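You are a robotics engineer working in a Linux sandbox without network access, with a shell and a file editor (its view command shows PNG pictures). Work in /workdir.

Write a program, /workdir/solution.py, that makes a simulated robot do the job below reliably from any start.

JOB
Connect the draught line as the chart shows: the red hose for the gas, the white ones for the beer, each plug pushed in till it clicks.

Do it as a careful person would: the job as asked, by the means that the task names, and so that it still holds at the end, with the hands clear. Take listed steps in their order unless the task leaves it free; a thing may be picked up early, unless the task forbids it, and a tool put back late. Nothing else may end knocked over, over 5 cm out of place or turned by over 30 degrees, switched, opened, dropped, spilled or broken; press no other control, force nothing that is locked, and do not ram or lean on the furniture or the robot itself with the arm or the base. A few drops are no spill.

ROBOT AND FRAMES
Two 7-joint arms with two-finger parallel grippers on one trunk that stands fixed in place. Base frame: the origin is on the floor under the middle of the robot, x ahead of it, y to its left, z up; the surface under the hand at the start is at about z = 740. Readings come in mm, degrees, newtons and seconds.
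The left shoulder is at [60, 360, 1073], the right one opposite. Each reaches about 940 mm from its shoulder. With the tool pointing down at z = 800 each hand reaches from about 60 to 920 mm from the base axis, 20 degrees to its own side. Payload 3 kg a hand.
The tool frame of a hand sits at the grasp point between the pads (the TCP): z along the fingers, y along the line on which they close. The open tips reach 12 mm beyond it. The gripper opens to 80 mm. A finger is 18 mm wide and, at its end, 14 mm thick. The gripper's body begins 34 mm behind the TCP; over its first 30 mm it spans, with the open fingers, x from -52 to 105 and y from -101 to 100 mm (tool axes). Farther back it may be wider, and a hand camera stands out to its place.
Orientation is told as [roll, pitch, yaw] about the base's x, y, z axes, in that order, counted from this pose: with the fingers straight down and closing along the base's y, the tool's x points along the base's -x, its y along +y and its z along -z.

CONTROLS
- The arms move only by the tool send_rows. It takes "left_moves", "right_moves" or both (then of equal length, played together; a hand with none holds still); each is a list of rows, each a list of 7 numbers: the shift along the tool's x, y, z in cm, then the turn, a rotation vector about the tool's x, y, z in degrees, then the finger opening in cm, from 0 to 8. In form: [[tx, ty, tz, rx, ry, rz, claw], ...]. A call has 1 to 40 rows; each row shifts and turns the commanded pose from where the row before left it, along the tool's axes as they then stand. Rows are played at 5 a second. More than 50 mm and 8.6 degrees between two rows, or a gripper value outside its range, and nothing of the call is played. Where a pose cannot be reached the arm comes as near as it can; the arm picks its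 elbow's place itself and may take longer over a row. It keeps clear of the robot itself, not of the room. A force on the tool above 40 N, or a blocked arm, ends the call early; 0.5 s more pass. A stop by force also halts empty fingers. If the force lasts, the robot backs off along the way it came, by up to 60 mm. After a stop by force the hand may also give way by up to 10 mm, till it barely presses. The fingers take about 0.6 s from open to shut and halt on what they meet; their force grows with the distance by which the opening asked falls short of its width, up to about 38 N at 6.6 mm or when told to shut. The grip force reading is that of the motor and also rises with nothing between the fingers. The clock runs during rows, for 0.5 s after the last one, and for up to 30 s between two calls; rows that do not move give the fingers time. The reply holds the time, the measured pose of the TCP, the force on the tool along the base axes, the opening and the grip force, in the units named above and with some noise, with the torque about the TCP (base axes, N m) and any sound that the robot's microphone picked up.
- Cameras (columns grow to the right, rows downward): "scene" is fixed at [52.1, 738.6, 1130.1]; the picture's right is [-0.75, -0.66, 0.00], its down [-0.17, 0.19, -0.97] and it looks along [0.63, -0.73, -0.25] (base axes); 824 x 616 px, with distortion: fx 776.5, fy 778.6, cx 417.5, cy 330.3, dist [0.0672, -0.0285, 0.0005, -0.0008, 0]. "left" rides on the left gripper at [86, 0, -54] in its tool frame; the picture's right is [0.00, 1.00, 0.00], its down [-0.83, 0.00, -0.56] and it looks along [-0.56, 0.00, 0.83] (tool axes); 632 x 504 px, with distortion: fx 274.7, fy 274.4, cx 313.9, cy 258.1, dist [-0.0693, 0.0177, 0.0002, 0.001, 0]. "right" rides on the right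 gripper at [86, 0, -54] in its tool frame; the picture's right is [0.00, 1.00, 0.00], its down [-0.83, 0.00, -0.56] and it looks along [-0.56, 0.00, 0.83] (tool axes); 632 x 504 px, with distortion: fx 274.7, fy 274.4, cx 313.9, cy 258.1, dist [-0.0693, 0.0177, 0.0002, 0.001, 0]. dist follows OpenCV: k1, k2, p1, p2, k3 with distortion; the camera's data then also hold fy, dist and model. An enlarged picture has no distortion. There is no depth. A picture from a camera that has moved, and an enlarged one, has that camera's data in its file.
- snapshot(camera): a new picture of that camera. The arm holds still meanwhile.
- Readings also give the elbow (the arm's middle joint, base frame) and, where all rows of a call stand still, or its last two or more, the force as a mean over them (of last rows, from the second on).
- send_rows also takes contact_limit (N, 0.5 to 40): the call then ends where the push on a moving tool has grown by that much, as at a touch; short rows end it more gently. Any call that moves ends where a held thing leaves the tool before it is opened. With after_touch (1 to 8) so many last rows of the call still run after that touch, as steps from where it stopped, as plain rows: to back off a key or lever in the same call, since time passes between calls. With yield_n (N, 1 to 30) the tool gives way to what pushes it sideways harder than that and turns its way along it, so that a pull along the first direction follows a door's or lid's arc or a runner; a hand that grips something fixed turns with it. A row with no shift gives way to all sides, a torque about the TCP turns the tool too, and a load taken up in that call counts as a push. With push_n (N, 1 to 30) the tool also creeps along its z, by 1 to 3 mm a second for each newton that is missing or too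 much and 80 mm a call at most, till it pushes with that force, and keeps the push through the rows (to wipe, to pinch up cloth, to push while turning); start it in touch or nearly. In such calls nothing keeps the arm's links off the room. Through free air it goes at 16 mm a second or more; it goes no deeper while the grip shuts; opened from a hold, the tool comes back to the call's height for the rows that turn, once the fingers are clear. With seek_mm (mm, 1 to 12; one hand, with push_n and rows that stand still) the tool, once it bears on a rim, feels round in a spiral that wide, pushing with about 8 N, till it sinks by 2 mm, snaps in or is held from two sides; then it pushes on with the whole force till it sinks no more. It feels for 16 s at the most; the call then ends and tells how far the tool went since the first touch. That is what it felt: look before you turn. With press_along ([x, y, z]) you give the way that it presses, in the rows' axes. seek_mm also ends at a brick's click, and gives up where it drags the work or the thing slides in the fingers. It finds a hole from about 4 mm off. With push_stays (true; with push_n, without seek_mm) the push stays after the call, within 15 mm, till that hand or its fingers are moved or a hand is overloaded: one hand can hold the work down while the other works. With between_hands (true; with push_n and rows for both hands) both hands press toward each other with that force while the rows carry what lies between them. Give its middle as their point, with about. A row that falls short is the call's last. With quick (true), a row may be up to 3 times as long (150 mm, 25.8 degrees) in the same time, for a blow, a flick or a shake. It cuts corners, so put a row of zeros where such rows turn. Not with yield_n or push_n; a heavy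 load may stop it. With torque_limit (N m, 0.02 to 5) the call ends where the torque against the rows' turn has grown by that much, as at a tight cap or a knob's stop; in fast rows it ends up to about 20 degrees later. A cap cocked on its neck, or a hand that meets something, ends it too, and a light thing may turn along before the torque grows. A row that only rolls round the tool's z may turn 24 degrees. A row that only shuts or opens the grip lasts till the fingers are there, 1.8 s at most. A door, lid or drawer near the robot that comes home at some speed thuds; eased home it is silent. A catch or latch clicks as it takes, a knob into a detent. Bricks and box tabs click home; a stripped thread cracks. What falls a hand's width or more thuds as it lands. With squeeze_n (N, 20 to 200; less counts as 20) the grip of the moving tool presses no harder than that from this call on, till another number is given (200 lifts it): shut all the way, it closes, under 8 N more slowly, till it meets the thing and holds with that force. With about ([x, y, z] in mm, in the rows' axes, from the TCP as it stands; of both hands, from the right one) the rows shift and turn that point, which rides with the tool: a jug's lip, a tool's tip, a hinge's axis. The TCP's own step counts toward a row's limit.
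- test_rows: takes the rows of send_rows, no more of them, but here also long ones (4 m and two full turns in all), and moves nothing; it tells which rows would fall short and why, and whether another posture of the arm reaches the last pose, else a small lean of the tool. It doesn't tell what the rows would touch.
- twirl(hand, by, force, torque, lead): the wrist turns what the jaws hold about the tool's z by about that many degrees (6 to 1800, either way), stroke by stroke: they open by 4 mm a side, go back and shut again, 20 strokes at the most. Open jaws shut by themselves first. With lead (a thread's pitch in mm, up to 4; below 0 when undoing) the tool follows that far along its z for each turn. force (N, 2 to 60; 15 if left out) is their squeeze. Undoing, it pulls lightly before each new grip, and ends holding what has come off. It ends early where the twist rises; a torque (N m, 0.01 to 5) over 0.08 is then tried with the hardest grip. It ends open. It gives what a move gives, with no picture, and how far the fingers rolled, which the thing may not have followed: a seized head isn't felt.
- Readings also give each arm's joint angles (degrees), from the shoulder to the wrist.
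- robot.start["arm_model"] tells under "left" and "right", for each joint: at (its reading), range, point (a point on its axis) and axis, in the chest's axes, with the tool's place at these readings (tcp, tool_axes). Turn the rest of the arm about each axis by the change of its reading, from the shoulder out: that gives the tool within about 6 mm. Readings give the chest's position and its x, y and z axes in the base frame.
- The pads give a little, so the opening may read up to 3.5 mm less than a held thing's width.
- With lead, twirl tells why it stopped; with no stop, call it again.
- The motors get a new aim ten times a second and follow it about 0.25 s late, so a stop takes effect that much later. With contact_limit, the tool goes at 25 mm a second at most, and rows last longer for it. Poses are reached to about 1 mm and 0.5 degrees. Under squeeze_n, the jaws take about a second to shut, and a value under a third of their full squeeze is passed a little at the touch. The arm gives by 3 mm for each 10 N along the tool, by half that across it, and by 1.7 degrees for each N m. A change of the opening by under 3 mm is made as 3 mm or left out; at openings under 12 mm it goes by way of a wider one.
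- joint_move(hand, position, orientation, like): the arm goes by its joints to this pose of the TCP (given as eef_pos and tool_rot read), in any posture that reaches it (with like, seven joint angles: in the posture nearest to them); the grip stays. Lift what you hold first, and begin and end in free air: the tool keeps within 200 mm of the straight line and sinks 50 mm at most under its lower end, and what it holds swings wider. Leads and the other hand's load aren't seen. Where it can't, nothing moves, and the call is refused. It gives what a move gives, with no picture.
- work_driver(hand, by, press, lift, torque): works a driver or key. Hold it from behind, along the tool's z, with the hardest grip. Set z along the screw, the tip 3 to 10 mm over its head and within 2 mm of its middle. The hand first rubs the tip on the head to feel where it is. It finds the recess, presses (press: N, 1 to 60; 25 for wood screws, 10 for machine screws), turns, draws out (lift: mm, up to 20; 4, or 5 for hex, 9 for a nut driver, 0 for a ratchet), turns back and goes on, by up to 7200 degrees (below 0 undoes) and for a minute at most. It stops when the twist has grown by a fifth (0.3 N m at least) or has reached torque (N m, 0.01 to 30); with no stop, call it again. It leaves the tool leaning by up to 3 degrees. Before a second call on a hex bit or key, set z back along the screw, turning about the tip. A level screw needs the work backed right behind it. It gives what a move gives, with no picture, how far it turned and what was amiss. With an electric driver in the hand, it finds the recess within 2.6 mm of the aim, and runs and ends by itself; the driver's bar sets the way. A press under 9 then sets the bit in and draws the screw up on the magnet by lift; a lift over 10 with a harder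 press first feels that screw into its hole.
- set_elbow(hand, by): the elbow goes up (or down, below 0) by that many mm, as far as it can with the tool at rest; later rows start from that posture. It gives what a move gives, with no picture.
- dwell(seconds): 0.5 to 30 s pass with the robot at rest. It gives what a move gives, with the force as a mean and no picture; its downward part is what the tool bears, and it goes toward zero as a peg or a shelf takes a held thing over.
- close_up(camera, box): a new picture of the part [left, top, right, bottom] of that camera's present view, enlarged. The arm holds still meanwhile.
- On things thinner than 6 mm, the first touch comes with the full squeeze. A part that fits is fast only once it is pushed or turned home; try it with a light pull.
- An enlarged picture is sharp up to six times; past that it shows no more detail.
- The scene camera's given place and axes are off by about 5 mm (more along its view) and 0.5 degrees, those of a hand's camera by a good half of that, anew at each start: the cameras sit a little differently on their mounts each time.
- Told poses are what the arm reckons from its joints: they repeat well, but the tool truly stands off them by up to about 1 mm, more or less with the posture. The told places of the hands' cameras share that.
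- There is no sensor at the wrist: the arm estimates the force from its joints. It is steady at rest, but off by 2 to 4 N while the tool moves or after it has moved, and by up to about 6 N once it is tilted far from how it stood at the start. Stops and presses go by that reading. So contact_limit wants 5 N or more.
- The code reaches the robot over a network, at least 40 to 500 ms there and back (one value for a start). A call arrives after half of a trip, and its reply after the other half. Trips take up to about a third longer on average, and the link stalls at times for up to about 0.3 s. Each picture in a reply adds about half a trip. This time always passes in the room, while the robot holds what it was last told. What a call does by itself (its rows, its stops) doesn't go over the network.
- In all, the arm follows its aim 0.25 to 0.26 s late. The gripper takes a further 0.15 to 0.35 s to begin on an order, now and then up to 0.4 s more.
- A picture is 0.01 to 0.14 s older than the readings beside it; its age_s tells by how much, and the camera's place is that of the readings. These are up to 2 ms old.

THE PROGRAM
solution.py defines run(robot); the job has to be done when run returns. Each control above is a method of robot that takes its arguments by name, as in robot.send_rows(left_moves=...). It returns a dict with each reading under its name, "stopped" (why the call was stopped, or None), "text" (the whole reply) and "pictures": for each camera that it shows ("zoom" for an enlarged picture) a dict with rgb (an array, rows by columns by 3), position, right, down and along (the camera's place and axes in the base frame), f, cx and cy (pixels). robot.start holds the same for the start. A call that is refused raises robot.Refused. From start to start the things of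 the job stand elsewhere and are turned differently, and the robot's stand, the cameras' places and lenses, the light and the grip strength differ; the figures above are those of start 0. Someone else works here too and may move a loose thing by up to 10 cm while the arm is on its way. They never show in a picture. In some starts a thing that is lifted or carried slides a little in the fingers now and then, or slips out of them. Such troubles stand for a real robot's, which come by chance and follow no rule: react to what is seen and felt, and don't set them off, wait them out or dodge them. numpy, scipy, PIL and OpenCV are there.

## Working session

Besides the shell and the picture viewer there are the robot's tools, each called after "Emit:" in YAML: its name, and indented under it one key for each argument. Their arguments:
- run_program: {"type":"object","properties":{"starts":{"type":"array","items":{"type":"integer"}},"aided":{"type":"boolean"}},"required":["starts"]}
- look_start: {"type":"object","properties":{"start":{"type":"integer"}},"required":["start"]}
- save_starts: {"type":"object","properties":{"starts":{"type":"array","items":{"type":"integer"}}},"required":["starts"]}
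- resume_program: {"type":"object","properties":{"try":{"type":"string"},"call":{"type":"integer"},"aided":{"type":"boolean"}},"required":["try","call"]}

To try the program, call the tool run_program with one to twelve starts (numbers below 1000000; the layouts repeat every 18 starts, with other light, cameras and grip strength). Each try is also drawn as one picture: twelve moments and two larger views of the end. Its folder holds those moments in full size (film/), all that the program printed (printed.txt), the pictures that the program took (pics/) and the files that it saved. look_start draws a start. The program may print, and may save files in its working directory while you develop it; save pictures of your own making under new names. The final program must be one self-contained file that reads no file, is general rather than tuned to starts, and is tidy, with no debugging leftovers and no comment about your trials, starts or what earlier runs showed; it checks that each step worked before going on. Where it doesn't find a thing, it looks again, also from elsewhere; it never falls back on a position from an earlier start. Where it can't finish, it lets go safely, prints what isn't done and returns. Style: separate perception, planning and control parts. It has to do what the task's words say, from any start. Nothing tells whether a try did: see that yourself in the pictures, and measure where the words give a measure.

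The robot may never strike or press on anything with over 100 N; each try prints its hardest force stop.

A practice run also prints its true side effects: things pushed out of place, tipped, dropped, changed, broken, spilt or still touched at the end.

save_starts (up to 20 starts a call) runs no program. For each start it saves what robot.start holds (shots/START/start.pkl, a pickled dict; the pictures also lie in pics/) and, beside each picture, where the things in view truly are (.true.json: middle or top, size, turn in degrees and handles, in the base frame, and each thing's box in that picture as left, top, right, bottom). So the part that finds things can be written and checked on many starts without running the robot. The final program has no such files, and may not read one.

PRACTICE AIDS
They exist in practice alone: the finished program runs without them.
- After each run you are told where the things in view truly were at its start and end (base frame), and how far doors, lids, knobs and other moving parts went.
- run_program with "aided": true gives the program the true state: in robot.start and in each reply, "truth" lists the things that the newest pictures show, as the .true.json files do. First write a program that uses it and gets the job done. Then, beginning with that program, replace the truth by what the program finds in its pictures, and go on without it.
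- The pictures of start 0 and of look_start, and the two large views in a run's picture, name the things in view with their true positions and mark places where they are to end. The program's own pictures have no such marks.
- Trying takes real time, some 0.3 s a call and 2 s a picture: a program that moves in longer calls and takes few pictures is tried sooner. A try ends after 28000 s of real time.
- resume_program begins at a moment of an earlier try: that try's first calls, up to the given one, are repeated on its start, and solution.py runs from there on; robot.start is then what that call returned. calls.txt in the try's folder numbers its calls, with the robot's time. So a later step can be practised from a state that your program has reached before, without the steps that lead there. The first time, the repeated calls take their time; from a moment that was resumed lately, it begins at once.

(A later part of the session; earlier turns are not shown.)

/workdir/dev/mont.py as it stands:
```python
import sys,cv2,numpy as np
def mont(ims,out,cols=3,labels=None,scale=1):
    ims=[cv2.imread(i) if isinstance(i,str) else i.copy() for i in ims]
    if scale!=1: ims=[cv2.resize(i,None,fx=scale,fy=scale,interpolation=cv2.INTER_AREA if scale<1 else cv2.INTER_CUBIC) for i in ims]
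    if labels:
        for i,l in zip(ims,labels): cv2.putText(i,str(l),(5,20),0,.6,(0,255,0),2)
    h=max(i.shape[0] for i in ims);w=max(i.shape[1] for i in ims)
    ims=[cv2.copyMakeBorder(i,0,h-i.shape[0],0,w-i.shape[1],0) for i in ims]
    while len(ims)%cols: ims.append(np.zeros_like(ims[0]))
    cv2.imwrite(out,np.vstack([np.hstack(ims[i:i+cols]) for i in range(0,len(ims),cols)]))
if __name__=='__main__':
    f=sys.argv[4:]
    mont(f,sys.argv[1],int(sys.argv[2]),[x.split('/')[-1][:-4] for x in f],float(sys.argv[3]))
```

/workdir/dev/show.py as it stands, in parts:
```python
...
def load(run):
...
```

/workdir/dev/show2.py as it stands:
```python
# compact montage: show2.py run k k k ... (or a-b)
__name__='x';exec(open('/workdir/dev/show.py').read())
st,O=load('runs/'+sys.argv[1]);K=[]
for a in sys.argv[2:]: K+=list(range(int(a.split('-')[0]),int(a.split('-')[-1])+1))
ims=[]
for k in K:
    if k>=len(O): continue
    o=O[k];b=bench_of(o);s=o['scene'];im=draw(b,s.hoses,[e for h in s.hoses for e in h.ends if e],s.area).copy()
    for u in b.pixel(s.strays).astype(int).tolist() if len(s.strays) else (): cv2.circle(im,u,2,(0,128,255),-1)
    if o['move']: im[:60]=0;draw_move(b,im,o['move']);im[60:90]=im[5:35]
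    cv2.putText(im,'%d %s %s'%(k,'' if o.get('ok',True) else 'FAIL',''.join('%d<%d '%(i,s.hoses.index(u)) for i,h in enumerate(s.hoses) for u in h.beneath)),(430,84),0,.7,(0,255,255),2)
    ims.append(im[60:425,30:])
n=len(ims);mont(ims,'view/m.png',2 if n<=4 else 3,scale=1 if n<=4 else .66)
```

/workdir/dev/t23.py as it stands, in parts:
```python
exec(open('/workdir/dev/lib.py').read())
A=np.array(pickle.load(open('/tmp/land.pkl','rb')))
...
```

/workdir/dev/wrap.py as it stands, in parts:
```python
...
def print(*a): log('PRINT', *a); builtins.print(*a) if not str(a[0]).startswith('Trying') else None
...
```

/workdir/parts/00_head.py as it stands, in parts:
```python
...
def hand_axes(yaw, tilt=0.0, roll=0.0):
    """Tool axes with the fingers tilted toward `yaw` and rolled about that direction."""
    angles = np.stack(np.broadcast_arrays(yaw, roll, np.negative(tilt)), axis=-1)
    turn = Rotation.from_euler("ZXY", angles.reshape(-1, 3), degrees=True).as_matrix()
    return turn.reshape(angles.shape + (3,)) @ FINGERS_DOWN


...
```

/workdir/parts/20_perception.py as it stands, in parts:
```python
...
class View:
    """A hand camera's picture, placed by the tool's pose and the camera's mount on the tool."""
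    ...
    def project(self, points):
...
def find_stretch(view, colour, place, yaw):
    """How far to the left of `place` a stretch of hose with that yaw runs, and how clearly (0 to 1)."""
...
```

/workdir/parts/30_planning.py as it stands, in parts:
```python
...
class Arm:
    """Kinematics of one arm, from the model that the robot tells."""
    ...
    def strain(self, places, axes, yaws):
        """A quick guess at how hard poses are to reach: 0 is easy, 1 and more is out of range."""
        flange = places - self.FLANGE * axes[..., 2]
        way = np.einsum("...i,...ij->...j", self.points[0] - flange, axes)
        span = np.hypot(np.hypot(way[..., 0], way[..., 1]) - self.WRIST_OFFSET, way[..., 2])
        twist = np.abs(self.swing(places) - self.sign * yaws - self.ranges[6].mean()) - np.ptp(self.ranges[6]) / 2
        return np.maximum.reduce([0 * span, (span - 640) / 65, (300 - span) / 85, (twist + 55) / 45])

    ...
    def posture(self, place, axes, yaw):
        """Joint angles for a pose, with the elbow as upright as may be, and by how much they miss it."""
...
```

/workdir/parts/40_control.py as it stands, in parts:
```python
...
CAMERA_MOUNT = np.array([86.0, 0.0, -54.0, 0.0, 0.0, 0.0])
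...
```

Emit:
run_program:
  starts: [37,38,39,40,41,45]

```text
start 37: the program ran to its end; ended at 488 s after 255 calls; force stops 1, the hardest at 40 N; side effects: none; picture: runs/020_start37/film.png
truly, at the start (base frame, mm): red hose middle [579.0, 228.0, 744.0]; hose plug middle [540.0, 99.0, 748.0], turned -2.0 degrees; hose plug middle [596.0, 94.0, 748.0], turned -1.0 degrees; white hose middle [449.0, 239.0, 744.0]; hose plug middle [424.0, 115.0, 748.0], turned -8.0 degrees; hose plug middle [480.0, 107.0, 748.0], turned -6.0 degrees; white hose middle [588.0, -121.0, 744.0]; hose plug middle [514.0, -18.0, 748.0], turned 40.0 degrees; hose plug middle [560.0, 14.0, 748.0], turned 43.0 degrees; white hose middle [382.0, -263.0, 744.0]; hose plug middle [429.0, -137.0, 748.0], turned -30.0 degrees; hose plug middle [476.0, -167.0, 748.0], turned -29.0 degrees; stubby bottle middle [597.0, 357.0, 824.0], turned -15.0 degrees; stubby bottle middle [683.0, 357.0, 824.0], turned -65.0 degrees; notched divider middle [465.0, 345.0, 780.0], turned 0.0 degrees; stubby bottle middle [597.0, 443.0, 824.0], turned -40.0 degrees
truly, at the end (base frame, mm): red hose middle [501.0, 202.0, 770.0]; hose plug middle [629.0, 149.0, 792.0], turned -89.0 degrees; hose plug middle [629.0, 250.0, 792.0], turned -90.0 degrees; white hose middle [518.0, -42.0, 775.0]; hose plug middle [629.0, -176.0, 792.0], turned -72.0 degrees; hose plug middle [629.0, 101.0, 792.0], turned -93.0 degrees; white hose middle [514.0, -190.0, 772.0]; hose plug middle [629.0, -77.0, 792.0], turned -88.0 degrees; hose plug middle [628.0, -320.0, 792.0], turned 69.0 degrees; white hose middle [510.0, -119.0, 769.0]; hose plug middle [629.0, -13.0, 792.0], turned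 -98.0 degrees; hose plug middle [629.0, -224.0, 792.0], turned 109.0 degrees; notched divider middle [465.0, 345.0, 780.0], turned 0.0 degrees; locking peg middle [467.0, 446.0, 749.0], turned -90.0 degrees; stubby bottle middle [597.0, 443.0, 824.0], turned -40.0 degrees; locking peg middle [515.0, 462.0, 749.0], turned -90.0 degrees
All four lines are connected.
hIIIIIIrpII cpu 53

start 38: the program ran to its end; ended at 572 s after 284 calls; force stops 1, the hardest at 40 N; side effects: none; picture: runs/020_start38/film.png
truly, at the start (base frame, mm): red hose middle [576.0, 358.0, 744.0]; hose plug middle [570.0, 230.0, 748.0], turned 23.0 degrees; hose plug middle [622.0, 250.0, 748.0], turned 20.0 degrees; white hose middle [442.0, 266.0, 744.0]; hose plug middle [447.0, 132.0, 748.0], turned 18.0 degrees; hose plug middle [501.0, 145.0, 748.0], turned 18.0 degrees; white hose middle [513.0, -42.0, 744.0]; hose plug middle [562.0, 84.0, 748.0], turned -28.0 degrees; hose plug middle [610.0, 51.0, 748.0], turned -28.0 degrees; white hose middle [471.0, -85.0, 746.0]; hose plug middle [439.0, 44.0, 748.0], turned 1.0 degrees; hose plug middle [500.0, 47.0, 749.0], turned -23.0 degrees; stubby bottle middle [647.0, 457.0, 824.0], turned -15.0 degrees; notched divider middle [515.0, 445.0, 780.0], turned 0.0 degrees; stubby bottle middle [733.0, 457.0, 824.0], turned -65.0 degrees; stubby bottle middle [647.0, 543.0, 824.0], turned -40.0 degrees
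truly, at the end (base frame, mm): red hose middle [561.0, 321.0, 774.0]; hose plug middle [679.0, 249.0, 792.0], turned 76.0 degrees; hose plug middle [679.0, 350.0, 792.0], turned -90.0 degrees; white hose middle [569.0, 63.0, 774.0]; hose plug middle [679.0, -76.0, 792.0], turned -89.0 degrees; hose plug middle [679.0, 201.0, 792.0], turned 82.0 degrees; white hose middle [565.0, -98.0, 768.0]; hose plug middle [679.0, 23.0, 792.0], turned -107.0 degrees; hose plug middle [679.0, -220.0, 792.0], turned -67.0 degrees; white hose middle [560.0, -18.0, 769.0]; hose plug middle [679.0, 87.0, 792.0], turned -88.0 degrees; hose plug middle [679.0, -124.0, 792.0], turned -22.0 degrees; notched divider middle [515.0, 445.0, 780.0], turned 0.0 degrees; thumb nut middle [462.0, 530.0, 747.0], turned -90.0 degrees; thumb nut middle [462.0, 585.0, 747.0], turned -90.0 degrees; locking peg middle [517.0, 546.0, 749.0], turned -90.0 degrees
All four lines are connected.
hIIphIIpIIII cpu 63

start 39: the program ran to its end; ended at 803 s after 339 calls; force stops 1, the hardest at 44 N; side effects: none; picture: runs/020_start39/film.png
truly, at the start (base frame, mm): red hose middle [577.0, 343.0, 744.0]; hose plug middle [609.0, 213.0, 748.0], turned 30.0 degrees; hose plug middle [659.0, 236.0, 748.0], turned 32.0 degrees; white hose middle [609.0, 254.0, 752.0]; hose plug middle [521.0, 153.0, 748.0], turned -17.0 degrees; hose plug middle [572.0, 128.0, 748.0], turned -30.0 degrees; white hose middle [697.0, -199.0, 744.0]; hose plug middle [662.0, -70.0, 748.0], turned 7.0 degrees; hose plug middle [717.0, -67.0, 748.0], turned 7.0 degrees; white hose middle [561.0, -106.0, 744.0]; hose plug middle [493.0, 10.0, 748.0], turned 22.0 degrees; hose plug middle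 [547.0, 27.0, 748.0], turned 22.0 degrees; notched divider middle [565.0, 445.0, 780.0], turned 0.0 degrees; stubby bottle middle [697.0, 457.0, 824.0], turned -15.0 degrees; thumb nut middle [512.0, 530.0, 747.0], turned -90.0 degrees; locking peg middle [567.0, 546.0, 749.0], turned -90.0 degrees
truly, at the end (base frame, mm): red hose middle [601.0, 302.0, 771.0]; hose plug middle [729.0, 249.0, 792.0], turned -90.0 degrees; hose plug middle [729.0, 350.0, 792.0], turned -89.0 degrees; white hose middle [618.0, 66.0, 774.0]; hose plug middle [729.0, -76.0, 792.0], turned -100.0 degrees; hose plug middle [729.0, 201.0, 792.0], turned 117.0 degrees; white hose middle [615.0, -98.0, 768.0]; hose plug middle [729.0, 23.0, 792.0], turned 90.0 degrees; hose plug middle [729.0, -220.0, 792.0], turned 67.0 degrees; white hose middle [610.0, -17.0, 771.0]; hose plug middle [729.0, 87.0, 792.0], turned 58.0 degrees; hose plug middle [729.0, -124.0, 792.0], turned 88.0 degrees; notched divider middle [565.0, 445.0, 780.0], turned 0.0 degrees; locking peg middle [567.0, 546.0, 749.0], turned -90.0 degrees
All four lines are connected.
hhIIrhIIIIphIpI cpu 77

start 40: the program ran to its end; ended at 795 s after 317 calls; force stops 1, the hardest at 40 N; side effects: none; picture: runs/020_start40/film.png
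truly, at the start (base frame, mm): red hose middle [580.0, 205.0, 744.0]; hose plug middle [598.0, 72.0, 748.0], turned 23.0 degrees; hose plug middle [651.0, 91.0, 748.0], turned 23.0 degrees; white hose middle [484.0, 150.0, 744.0]; hose plug middle [457.0, 18.0, 748.0], turned 4.0 degrees; hose plug middle [513.0, 18.0, 748.0], turned 4.0 degrees; white hose middle [655.0, -266.0, 744.0]; hose plug middle [603.0, -156.0, 748.0], turned 36.0 degrees; hose plug middle [652.0, -128.0, 748.0], turned 38.0 degrees; white hose middle [506.0, -193.0, 744.0]; hose plug middle [447.0, -72.0, 748.0], turned 18.0 degrees; hose plug middle [501.0, -59.0, 748.0], turned 18.0 degrees; notched divider middle [515.0, 345.0, 780.0], turned 0.0 degrees; stubby bottle middle [647.0, 357.0, 824.0], turned -15.0 degrees; stubby bottle middle [647.0, 443.0, 824.0], turned -40.0 degrees; stubby bottle middle [733.0, 357.0, 824.0], turned -65.0 degrees
truly, at the end (base frame, mm): red hose middle [551.0, 200.0, 770.0]; hose plug middle [679.0, 149.0, 792.0], turned -92.0 degrees; hose plug middle [679.0, 250.0, 792.0], turned -89.0 degrees; white hose middle [569.0, -37.0, 774.0]; hose plug middle [679.0, -176.0, 792.0], turned -88.0 degrees; hose plug middle [679.0, 101.0, 792.0], turned 96.0 degrees; white hose middle [567.0, -187.0, 769.0]; hose plug middle [679.0, -77.0, 792.0], turned -33.0 degrees; hose plug middle [679.0, -320.0, 792.0], turned -78.0 degrees; white hose middle [560.0, -117.0, 768.0]; hose plug middle [679.0, -13.0, 792.0], turned -88.0 degrees; hose plug middle [679.0, -224.0, 792.0], turned 56.0 degrees; thumb nut middle [462.0, 485.0, 747.0], turned -90.0 degrees; thumb nut middle [462.0, 430.0, 747.0], turned -90.0 degrees; notched divider middle [515.0,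 345.0, 780.0], turned 0.0 degrees; locking peg middle [517.0, 446.0, 749.0], turned -90.0 degrees
All four lines are connected.
rhIIpII!IphIIII cpu 72

start 41: the program ran to its end; ended at 248 s after 114 calls; force stops 0; side effects: none; picture: runs/020_start41/film.png
truly, at the start (base frame, mm): red hose middle [718.0, 320.0, 744.0]; hose plug middle [655.0, 202.0, 748.0], turned -13.0 degrees; hose plug middle [708.0, 186.0, 748.0], turned -13.0 degrees; white hose middle [557.0, 283.0, 744.0]; hose plug middle [547.0, 149.0, 748.0], turned 11.0 degrees; hose plug middle [603.0, 156.0, 748.0], turned 12.0 degrees; white hose middle [670.0, -151.0, 746.0]; hose plug middle [693.0, -15.0, 749.0], turned -169.0 degrees; hose plug middle [765.0, -53.0, 748.0], turned 137.0 degrees; white hose middle [634.0, -71.0, 744.0]; hose plug middle [564.0, 47.0, 748.0], turned 22.0 degrees; hose plug middle [633.0, 64.0, 748.0], turned 18.0 degrees; notched divider middle [615.0, 495.0, 780.0], turned 0.0 degrees
truly, at the end (base frame, mm): red hose middle [651.0, 351.0, 771.0]; hose plug middle [779.0, 299.0, 792.0], turned -91.0 degrees; hose plug middle [779.0, 400.0, 792.0], turned -89.0 degrees; white hose middle [557.0, 283.0, 744.0]; hose plug middle [547.0, 149.0, 748.0], turned 11.0 degrees; hose plug middle [603.0, 156.0, 748.0], turned 11.0 degrees; white hose middle [658.0, -149.0, 746.0]; hose plug middle [647.0, -5.0, 748.0], turned -169.0 degrees; hose plug middle [765.0, -53.0, 748.0], turned 142.0 degrees; white hose middle [610.0, -59.0, 744.0]; hose plug middle [552.0, 57.0, 748.0], turned 10.0 degrees; hose plug middle [598.0, 77.0, 748.0], turned 22.0 degrees; notched divider middle [615.0, 495.0, 780.0], turned 0.0 degrees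; thumb nut middle [562.0, 580.0, 747.0], turned -90.0 degrees
Giving up: the right hand cannot get there
Not done: KEG BEER to FILTER IN
Not done: FILTER OUT to COOLER IN
Not done: COOLER OUT to TAP IN
hIIp cpu 31

start 45: the program ran to its end; ended at 1349 s after 580 calls; force stops 0; side effects: none; picture: runs/020_start45/film.png
truly, at the start (base frame, mm): red hose middle [713.0, 257.0, 744.0]; hose plug middle [669.0, 131.0, 748.0], turned -4.0 degrees; hose plug middle [725.0, 124.0, 748.0], turned -4.0 degrees; white hose middle [549.0, 247.0, 744.0]; hose plug middle [563.0, 113.0, 748.0], turned 22.0 degrees; hose plug middle [616.0, 131.0, 748.0], turned 22.0 degrees; white hose middle [760.0, -205.0, 744.0]; hose plug middle [718.0, -98.0, 748.0], turned 41.0 degrees; hose plug middle [763.0, -66.0, 748.0], turned 39.0 degrees; white hose middle [566.0, -158.0, 744.0]; hose plug middle [556.0, -24.0, 748.0], turned -4.0 degrees; hose plug middle [611.0, -32.0, 748.0], turned -4.0 degrees; notched divider middle [615.0, 395.0, 780.0], turned 0.0 degrees; thumb nut middle [562.0, 480.0, 747.0], turned -90.0 degrees; stubby bottle middle [747.0, 407.0, 824.0], turned -15.0 degrees; locking peg middle [617.0, 496.0, 749.0], turned -90.0 degrees
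truly, at the end (base frame, mm): red hose middle [651.0, 252.0, 771.0]; hose plug middle [779.0, 199.0, 792.0], turned -90.0 degrees; hose plug middle [779.0, 300.0, 792.0], turned -90.0 degrees; white hose middle [644.0, -12.0, 767.0]; hose plug middle [689.0, -165.0, 751.0], turned -28.0 degrees; hose plug middle [779.0, 37.0, 792.0], turned 158.0 degrees; white hose middle [669.0, -131.0, 768.0]; hose plug middle [779.0, -27.0, 791.0], turned 13.0 degrees; hose plug middle [779.0, -270.0, 792.0], turned 78.0 degrees; white hose middle [673.0, 0.0, 778.0]; hose plug middle [779.0, 151.0, 792.0], turned 53.0 degrees; hose plug middle [779.0, -126.0, 791.0], turned -17.0 degrees; thumb nut middle [562.0, 480.0, 747.0], turned -90.0 degrees; thumb nut middle [562.0, 535.0, 747.0], turned -90.0 degrees; notched divider middle [615.0, 395.0, 780.0], turned 0.0 degrees
Not done: FILTER OUT to COOLER IN
hIIrhIIphIII!hI!I!pIp!p!p!p!p!p!p!pp!p!p!ppr cpu 140
```

```bash
cd /workdir; tail -16 runs/020_start41/log.txt | cut -c1-260; tail -8 runs/020_start41/calls.txt | cut -c1-250; export OMP_NUM_THREADS=1; python3 dev/show2.py 020_start45 8-19
```

```text
   TEST 19 True
   222.4 r [632.4  62.1 803.7] [0.1, 0.1, 105.1] F [-0.4, 1.6, 0.7] w 25.3 J [34, 48, 2, 85, -2, 45, -67]
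   225.2 r [632.7  62.5 753.7] [0.1, 0.0, 105.1] F [-0.1, 0.9, 1.5] w 25.3 J [34, 54, 2, 83, -2, 42, -67]
   226.9 r [632.6  62.4 753.5] [0.1, 0.0, 105.1] F [0.0, 0.8, 1.5] w 15.6 J [34, 54, 2, 83, -2, 42, -67]
   228.7 r [632.6  59.1 777.9] [0.2, 0.0, 105.1] F [0.7, 1.0, -1.4] w 15.6 J [35, 51, 1, 85, -1, 43, -68]
   233.2 r [605.8  62.6 777.6] [0.0, 0.2, 63.9] F [0.7, 0.8, -0.3] w 15.6 J [42, 48, -5, 91, 6, 40, -29]
   234.9 r [606.   62.5 756.3] [-0.1, 0.1, 63.9] F [0.2, 0.4, 0.9] w 15.6 J [42, 50, -5, 90, 6, 39, -29]
   237.0 r [605.9  62.5 756.2] [0.0, 0.1, 64.0] F [0.1, 0.4, 0.9] w 24.8 J [42, 50, -5, 90, 6, 39, -29]
   239.9 r [606.1  62.8 805.5] [0.0, 0.2, 64.0] F [0.3, 1.4, 1.0] w 24.9 J [42, 45, -5, 92, 5, 43, -29]
   241.8 r [605.6  62.8 989.7] [0.0, 0.1, 63.9] F [-0.4, 0.3, 0.1] w 24.8 J [43, 29, -7, 89, 3, 61, -28]
   244.6 r [ 499.9 -100.4 1120. ] [-0.1, 0.0, 0.0] F [0.9, 2.4, 0.5] w 24.8 J [35, -8, -4, 120, 0, 67, 31]
PRINT Giving up: the right hand cannot get there
   247.7 r [ 349.7 -480.3 1119.8] [0.0, -0.1, 0.0] F [-0.4, 1.3, 0.4] w 24.8 J [-22, -45, 0, 151, 0, 73, -22]
PRINT Not done: KEG BEER to FILTER IN
PRINT Not done: FILTER OUT to COOLER IN
PRINT Not done: COOLER OUT to TAP IN
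105 228.7 s send_rows
106 233.2 s send_rows
107 234.9 s send_rows
108 237.0 s send_rows
109 239.9 s send_rows
110 241.8 s send_rows
111 244.6 s joint_move
112 247.7 s joint_move
```

View /workdir/view/m.png

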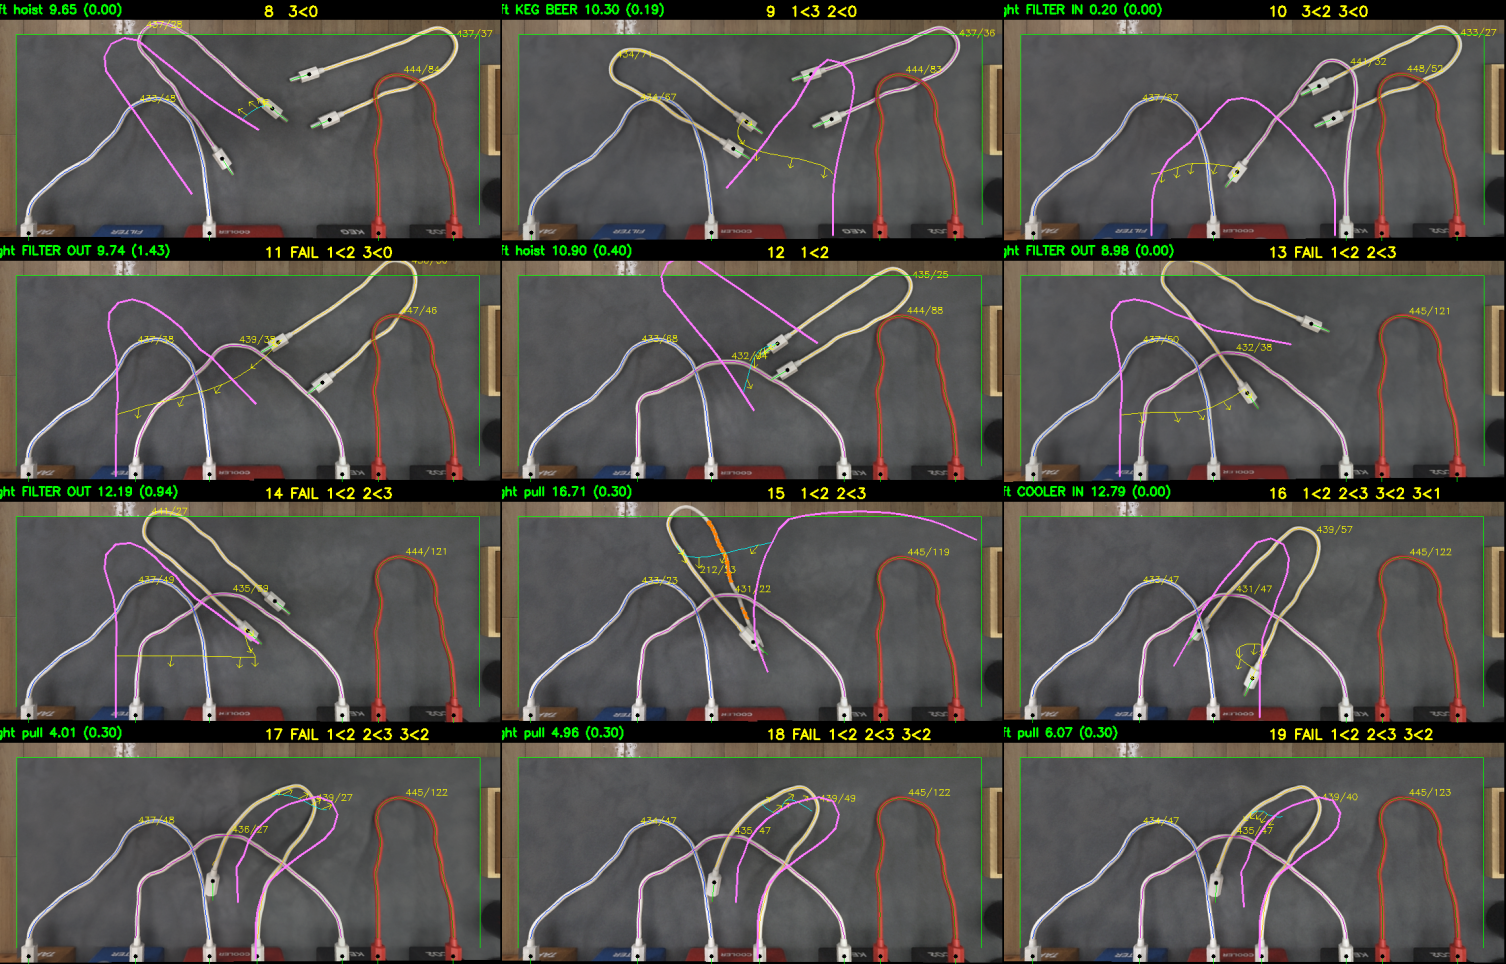

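```bash
cd /workdir && grep -h "^MOVE\|^PRINT\|stopped" runs/020_start45/log.txt | grep -v "sank\|snap" | tail -n +12 | cut -c1-250 | sed 's/J \[[^]]*\]//; s/; the commanded pose.*//' | head -64
```

```text
MOVE insert white right FILTER IN link 21 [704.    7.5 -37.5] cost 0.20 0.00 [ 712.6 -126.3    0. ]
   545.0 r [ 771.5 -125.8  800.2] [-0.2, -23.7, -0.1] F [-1.4, -0.2, -1.8] w 15.7  stopped in row 4 (right hand): the force on the tool changed by as much as was asked
MOVE insert white right FILTER OUT link 0 [598.1  77.2 -58. ] cost 9.74 1.43 [ 712.1 -173.9    0. ]
   589.2 r [ 710.8 -157.8  816. ] [0.4, -25.4, 0.1] F [-0.2, 6.6, -1.2] w 15.7  stopped in row 30 (right hand): the force on the tool changed by as much as was asked
PRINT Trying anew: the hose has caught on something or slipped
MOVE hoist white left None link 0 [602.9  68.9 -54.5] cost 10.90 0.40 [680.1  15.9  32.4]
MOVE insert white right FILTER OUT link 0 [673.9  14.8  35.5] cost 8.98 0.00 [ 712.6 -174.2    0. ]
   743.5 r [ 760.6 -172.8  801.1] [-0.5, -24.5, -1.0] F [-4.6, 0.3, -1.3] w 15.8  stopped in row 9 (right hand): the force on the tool changed by as much as was asked
PRINT Trying anew: the plug does not click
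MOVE insert white right FILTER OUT link 0 [669.9  21.8  47. ] cost 12.19 0.94 [ 712.1 -173.9    0. ]
   831.0 r [ 760.7 -171.8  801.3] [-0.7, -22.7, -2.6] F [-6.4, 0.4, 1.5] w 15.8  stopped in row 10 (right hand): the force on the tool changed by as much as was asked
   847.6 r [670.4  21.5 771.3] [0.1, -25.2, 47.0] F [0.3, -0.6, 0.2] w 15.8  stopped in row 6 (right hand): the force on the tool changed by as much as was asked
PRINT Trying anew: the plug does not click
MOVE pull white right None link 8 [544.3 -84.8  33.8] cost 16.71 0.30 [539.6  62.  -50.4]
MOVE insert white left COOLER IN link 0 [732.9  31.9 -24.5] cost 12.79 0.00 [705.1  37.3   0. ]
   937.2 l [765.   37.1 799.6] [0.3, -29.0, 0.2] F [-1.3, 2.3, 0.8] w 15.7  stopped in row 4 (left hand): the force on the tool changed by as much as was asked
MOVE pull white right None link 14 [559.   60.2 115.3] cost 4.01 0.30 [580.5 144.6 109.7]
PRINT Trying anew: the fingers are 0 mm apart, not 6
MOVE pull white right None link 15 [571.6  43.4 126.2] cost 4.96 0.30 [581.8 119.3 124.6]
PRINT Trying anew: the fingers are 0 mm apart, not 6
MOVE pull white left None link 16 [585.1  24.6 -45.3] cost 6.07 0.30 [590.5  71.1 -42.4]
PRINT Trying anew: the fingers are 0 mm apart, not 6
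MOVE pull white right None link 16 [584.4  25.4 131.9] cost 7.52 0.70 [607.3  89.9 122.4]
PRINT Trying anew: the fingers are 0 mm apart, not 6
MOVE pull white left None link 14 [560.8  61.4 -62.3] cost 8.40 0.70 [580.4 135.4 -64.6]
PRINT Trying anew: the fingers are 0 mm apart, not 6
MOVE pull white left None link 15 [571.6  42.7 -57.5] cost 7.73 0.70 [ 527.8   93.3 -106.1]
PRINT Trying anew: the fingers are 0 mm apart, not 6
MOVE pull white right None link 17 [598.5  12.6 137.6] cost 8.84 0.92 [554.2  48.9  73.1]
   1129.5 r [557.4  35.5 778.5] [0.0, 0.0, 85.0] F [1.0, -1.3, -1.7] w 0.0  stopped in row 14 (right hand): the held thing left the tool
PRINT Trying anew: the hose has caught on something or slipped
MOVE pull white right None link 13 [500.7  66.4  62.2] cost 16.68 1.11 [531.5 -42.9  96.4]
   1162.4 r [532.7 -42.3 761.5] [-0.3, -0.1, 96.4] F [1.3, 0.5, 2.1] w 5.2  stopped in row 3 (right hand): the force on the tool changed by as much as was asked
MOVE pull white right None link 13 [517.7 -16.4  97.6] cost 18.49 1.70 [596.5 -45.9 131.2]
PRINT Trying anew: the fingers are 0 mm apart, not 6
MOVE pull white left None link 16 [ 489.5  -63.6 -159. ] cost 21.60 4.15 [528.  -72.3 -82. ]
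PRINT Trying anew: the hose is not where it was
MOVE pull white left None link 13 [517.6 -16.6 -82.5] cost 20.47 1.85 [613.6  59.2 -72.8]
PRINT Trying anew: the fingers are 0 mm apart, not 6
MOVE pull white right None link 16 [489.7 -64.4  24.5] cost 24.16 4.55 [ 521.9 -141.6   90.2]
MOVE pull white left None link 17 [ 506.1 -128.2 -152. ] cost 21.03 0.53 [ 535.6 -146.   -73.8]
MOVE rake white right None link None [745.5 -89.3   0. ] cost 32.28 1.37 [700.7 -89.3   0. ]
PRINT Not done: FILTER OUT to COOLER IN
```

```bash
cd /workdir && cat > dev/t24.py <<'E'
# fits (second look) and how the insertion went
import pickle,sys,numpy as np
np.set_printoptions(precision=1,suppress=True,linewidth=200)
for run in sys.argv[1:]:
    D=pickle.load(open(run+'/rec.pkl','rb'));m=None;out=[]
    for r in D['rec']:
        if r[0]=='move': m=r[1];n=0
        if r[0]=='fit':
            n+=1
            if n==2 and m['grip']['kind']=='insert': out.append('%+.0f/%.1f%s'%(r[4]['pitch'],r[4]['centre'][2]-748.3,'' if m['ok'] else '!'))
    print(run[5:],' '.join(out))
E
python3 dev/t24.py runs/020_* runs/018_*; grep -n -A22 "MOVE insert white right FILTER OUT link 0 \[673" runs/020_start45/log.txt | cut -c1-330 | sed 's/J \[[^]]*\]//; s/; the commanded pose.*//'
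```

```text
020_start37 -1/1.2 -12/3.4 -3/0.3 -0/0.6 -0/0.5 +1/-1.1 -0/0.1 -7/1.0
020_start38 -3/1.2 -2/0.6 -1/-0.8 -2/-1.2 -1/-0.6 -1/-0.2 +0/0.8 +1/-0.1
020_start39 -2/0.2 -1/0.3 -10/2.3 -1/0.5 +3/0.9 +2/-0.9 -11/4.6 +1/0.8
020_start40 -3/0.3 -1/0.7 -3/0.3 +0/-0.4! -4/0.8 -3/1.7 -2/1.2 -0/0.2 -2/1.0
020_start41 +0/0.5 +1/0.2
020_start45 -3/1.1 -12/3.1 +2/1.8 +2/-0.7 +0/0.2 +4/1.5 -0/2.3! -11/2.4! -9/2.3! +7/0.4
018_start21 +1/0.2 -1/0.6 +2/0.5 +2/-0.1 +1/0.7 -0/0.0 -0/0.2! +1/1.0 -4/2.1!
018_start24 -5/1.7 -1/1.3 +3/-0.1 -6/2.0 -2/1.5 -5/0.4 -0/1.4 -5/1.4
018_start25 -5/1.1 -3/0.5 -0/0.4 +0/1.0 -4/0.9 -5/1.6 -1/1.5 +2/-0.1
018_start29 +0/-0.1 -1/0.4 +0/0.3 -6/1.9 -1/1.0 -0/-0.2 -0/0.7 +3/-0.1! -1/1.0
279:MOVE insert white right FILTER OUT link 0 [673.9  14.8  35.5] cost 8.98 0.00 [ 712.6 -174.2    0. ]
280-   678.0 l [ 350.   480.2 1119.7] [-0.3, 0.0, -0.1] F [-1.1, 0.2, 0.8] w 24.7 
281-   681.4 r [674.   15.2 990.2] [-0.2, 0.1, 35.5] F [-0.3, -0.5, -0.4] w 24.7 
282-   682.7 r [674.   14.6 880.6] [0.0, 0.0, 35.5] F [-0.4, -0.9, 0.2] w 24.7 
283-   FIT [678.8  19.6 748.3] 34.0 from [678.8  18.3 748.3] 35.5 q 1.00
284-   685.0 r [673.7  15.7 811. ] [-0.1, -25.1, 34.0] F [0.8, 0.2, 0.3] w 24.7 
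285-   FIT [678.   18.7 750.7] 34.2 from [678.8  19.6 748.3] 34.0 q 0.98
286-   TEST 22 True
287-   686.9 r [673.2  15.1 805.5] [-0.1, -25.0, 34.0] F [0.9, -0.1, -0.3] w 24.7 
288-   689.7 r [673.3  15.4 756.1] [-0.1, -25.0, 34.0] F [0.3, -0.7, -1.0] w 24.7 
289-   691.2 r [673.2  15.4 756.2] [-0.1, -25.0, 34.0] F [0.4, -0.7, -1.0] w 16.0 
290-   694.4 r [673.6  14.7 816.2] [-0.1, -25.1, 35.5] F [-0.8, -0.1, -1.6] w 16.0 
291-   703.8 r [ 712.7 -174.2  816. ] [0.0, -25.1, 0.1] F [0.7, 0.7, -1.1] w 16.0 
292-   705.6 r [ 734.5 -174.4  797.8] [0.0, -25.1, 0.0] F [-0.3, -0.1, -0.6] w 16.0 
293-   707.1 r [ 750.7 -173.6  798.3] [0.0, -25.1, 0.1] F [-0.8, 0.5, -0.3] w 16.0 
294-   724.7 r [ 759.8 -173.1  801.6] [-1.0, -23.9, 0.0] F [-5.6, 0.4, -0.9] w 15.8  the right tool went since the first touch: [4.3, 0.8, 3.6]
295-   726.5 r [ 736.8 -175.5  799.6] [-0.1, -25.0, 0.0] F [-0.6, -1.1, 0.6] w 15.8 
296-   728.1 r [ 752.7 -175.5  799.1] [0.1, -25.4, -0.1] F [-0.9, -0.1, -0.3] w 15.8 
297-   740.9 r [ 760.5 -172.8  801.1] [-0.4, -24.6, -1.1] F [-2.2, 0.1, -1.5] w 15.8  the right tool went since the first touch: [4.9, 2.0, 2.1] stopped in row 5 (right hand): it sank and bears again, or is held from two sides
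298-   743.5 r [ 760.6 -172.8  801.1] [-0.5, -24.5, -1.0] F [-4.6, 0.3, -1.3] w 15.8  stopped in row 9 (right hand): the force on the tool changed by as much as was asked
299-   754.4 r [674.8  14.9 816.2] [0.3, -25.2, 35.4] F [1.1, -1.1, -1.5] w 15.8 
300-   757.5 r [674.6  14.9 759.3] [0.3, -25.2, 35.4] F [0.0, 0.0, -1.1] w 15.8 
301-   758.9 r [674.5  14.9 759.2] [0.3, -25.1, 35.4] F [-0.1, -0.1, -1.1] w 25.0 
```

```bash
cd /workdir && cat > dev/t25.py <<'E'
exec(open('/workdir/dev/lib.py').read())
D=pickle.load(open('runs/%s/rec.pkl'%sys.argv[1],'rb'));ims=[];k=-1
for r in D['rec']:
    if r[0]=='scene': mount=r[1]['mount'];k+=1
    if r[0]=='move': m=r[1]
    if r[0]=='stretch' and k>=int(sys.argv[2]):
        v=View(*r[1],mount);im=v.rgb[:,:,::-1].copy();sh,q=find_stretch(v,r[2],r[3],r[4])
        for dz,c in((0,(0,0,255)),(20,(0,255,0))):
            cv2.circle(im,v.project(r[3]+dz*Z).astype(int).tolist(),4,c,-1)
        cv2.putText(im,'%d %s %.0f %.2f'%(k,m['ok'],sh,q),(10,30),0,1,(0,255,255),2);ims.append(cv2.resize(im,(400,320)))
mont(ims[:6],'view/m.png',3)
E
python3 dev/t25.py 020_start45 17; grep -A12 "MOVE pull white right None link 14" runs/020_start45/log.txt | cut -c1-150
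```

```text
MOVE pull white right None link 14 [559.   60.2 115.3] cost 4.01 0.30 [580.5 144.6 109.7]
   952.8 l [ 349.6  480.5 1119.6] [0.1, 0.0, -0.1] F [-1.3, -0.3, 0.4] w 24.7 J [-22, -45, 0, 151, 0, 73, -22]
   955.8 r [558.2  60.3 989.8] [0.2, 0.0, 115.2] F [0.7, -1.3, -0.8] w 20.0 J [38, 22, 1, 100, 0, 57, -74]
   957.6 r [559.5  59.8 820. ] [0.1, 0.0, 115.1] F [-0.5, -0.6, -0.2] w 20.0 J [37, 37, 2, 103, -2, 39, -73]
   STRETCH [559.   60.2 743. ] (np.float64(-1.0), np.float32(0.98696375))
   TEST 19 True
   959.3 r [560.1  61.1 804. ] [0.1, -0.1, 115.1] F [-1.1, -1.2, 0.2] w 20.0 J [37, 39, 2, 102, -2, 38, -73]
   962.1 r [559.9  60.4 754.1] [0.1, 0.0, 115.1] F [-0.1, -1.4, -1.0] w 20.0 J [38, 45, 1, 100, -1, 33, -74]
   963.7 r [559.9  60.4 753.8] [0.1, 0.0, 115.1] F [0.0, -1.3, -0.9] w 0.0 J [38, 45, 1, 100, -1, 33, -74]
   965.2 r [559.9  60.4 753.8] [0.1, -0.1, 115.1] F [0.0, -1.4, -0.9] w 20.0 J [38, 45, 1, 100, -1, 33, -74]
   968.0 r [559.7  60.5 803. ] [0.1, -0.1, 115.1] F [-0.2, -0.6, -1.1] w 20.0 J [38, 39, 1, 102, -1, 37, -74]
   969.8 r [559.2  60.3 989.5] [0.1, -0.1, 115.1] F [0.2, -0.2, -0.9] w 20.0 J [36, 22, 3, 100, -1, 57, -74]
PRINT Trying anew: the fingers are 0 mm apart, not 6
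```

View /workdir/view/m.png

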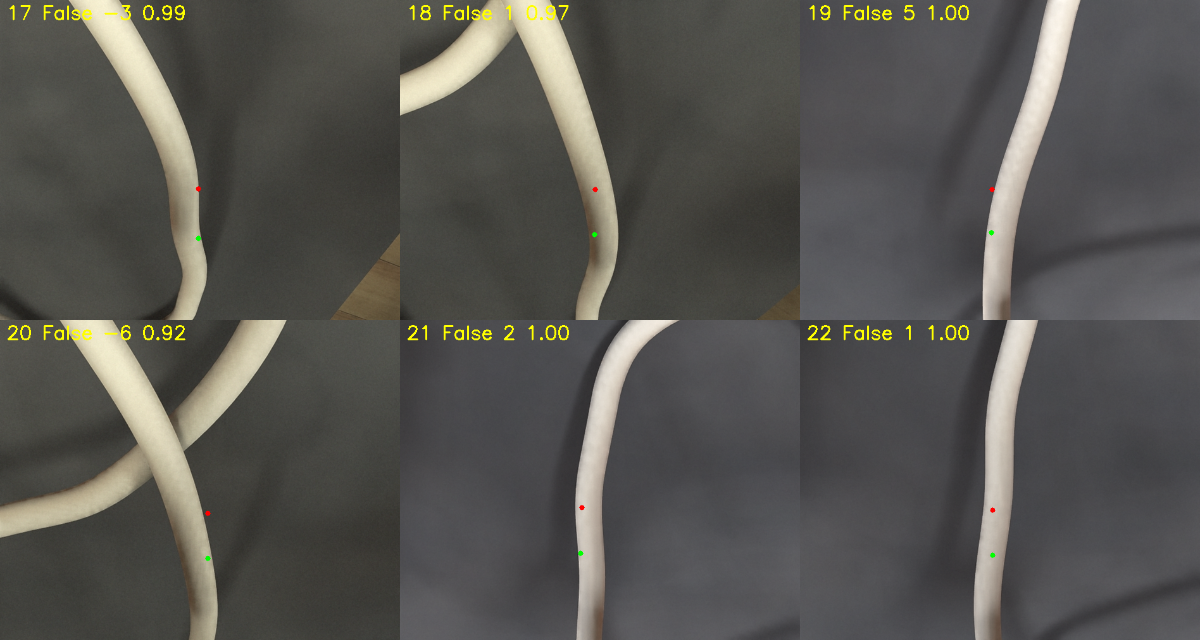

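```bash
cd /workdir && export OMP_NUM_THREADS=1 && cat > /tmp/a.py <<'E'
exec(open('/workdir/dev/lib.py').read())
st=pickle.load(open('shots/0/start.pkl','rb'));a=Arm(st,'right');ax=hand_axes(0.,-8.)
print(a.ranges)
for dx in(-50,0,50,100,130):
    print(dx,[(y,round(a.posture(np.array([692+dx-215,y,1160.])-ax@CAMERA_MOUNT[:3],ax,0.)[1]),round(float(a.strain(np.array([692+dx-215,y,1160.])-ax@CAMERA_MOUNT[:3],ax,0.)),1)) for y in(-200,-50,15,65,90,115,185,245)])
E
python3 /tmp/a.py
```

```text
[[-164.  164.]
 [ -99.   99.]
 [-164.  164.]
 [   6.  174.]
 [-164.  164.]
 [ -33.  179.]
 [-209.  119.]]
-50 [(-200, 0, 0.0), (-50, 0, 0.0), (15, 0, 0.0), (65, 0, 0.0), (90, 0, 0.0), (115, 0, 0.0), (185, 0, 0.6), (245, 0, 1.2)]
0 [(-200, 0, 0.0), (-50, 0, 0.0), (15, 0, 0.0), (65, 0, 0.0), (90, 0, 0.1), (115, 0, 0.3), (185, 0, 1.0), (245, 24, 1.7)]
50 [(-200, 0, 0.0), (-50, 0, 0.0), (15, 0, 0.0), (65, 0, 0.5), (90, 0, 0.7), (115, 0, 0.9), (185, 17, 1.6), (245, 49, 2.2)]
100 [(-200, 0, 0.0), (-50, 0, 0.2), (15, 0, 0.7), (65, 0, 1.0), (90, 1, 1.2), (115, 12, 1.5), (185, 45, 2.1), (245, 75, 2.7)]
130 [(-200, 0, 0.0), (-50, 0, 0.6), (15, 0, 1.0), (65, 9, 1.4), (90, 20, 1.6), (115, 30, 1.8), (185, 62, 2.4), (245, 92, 3.0)]
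```

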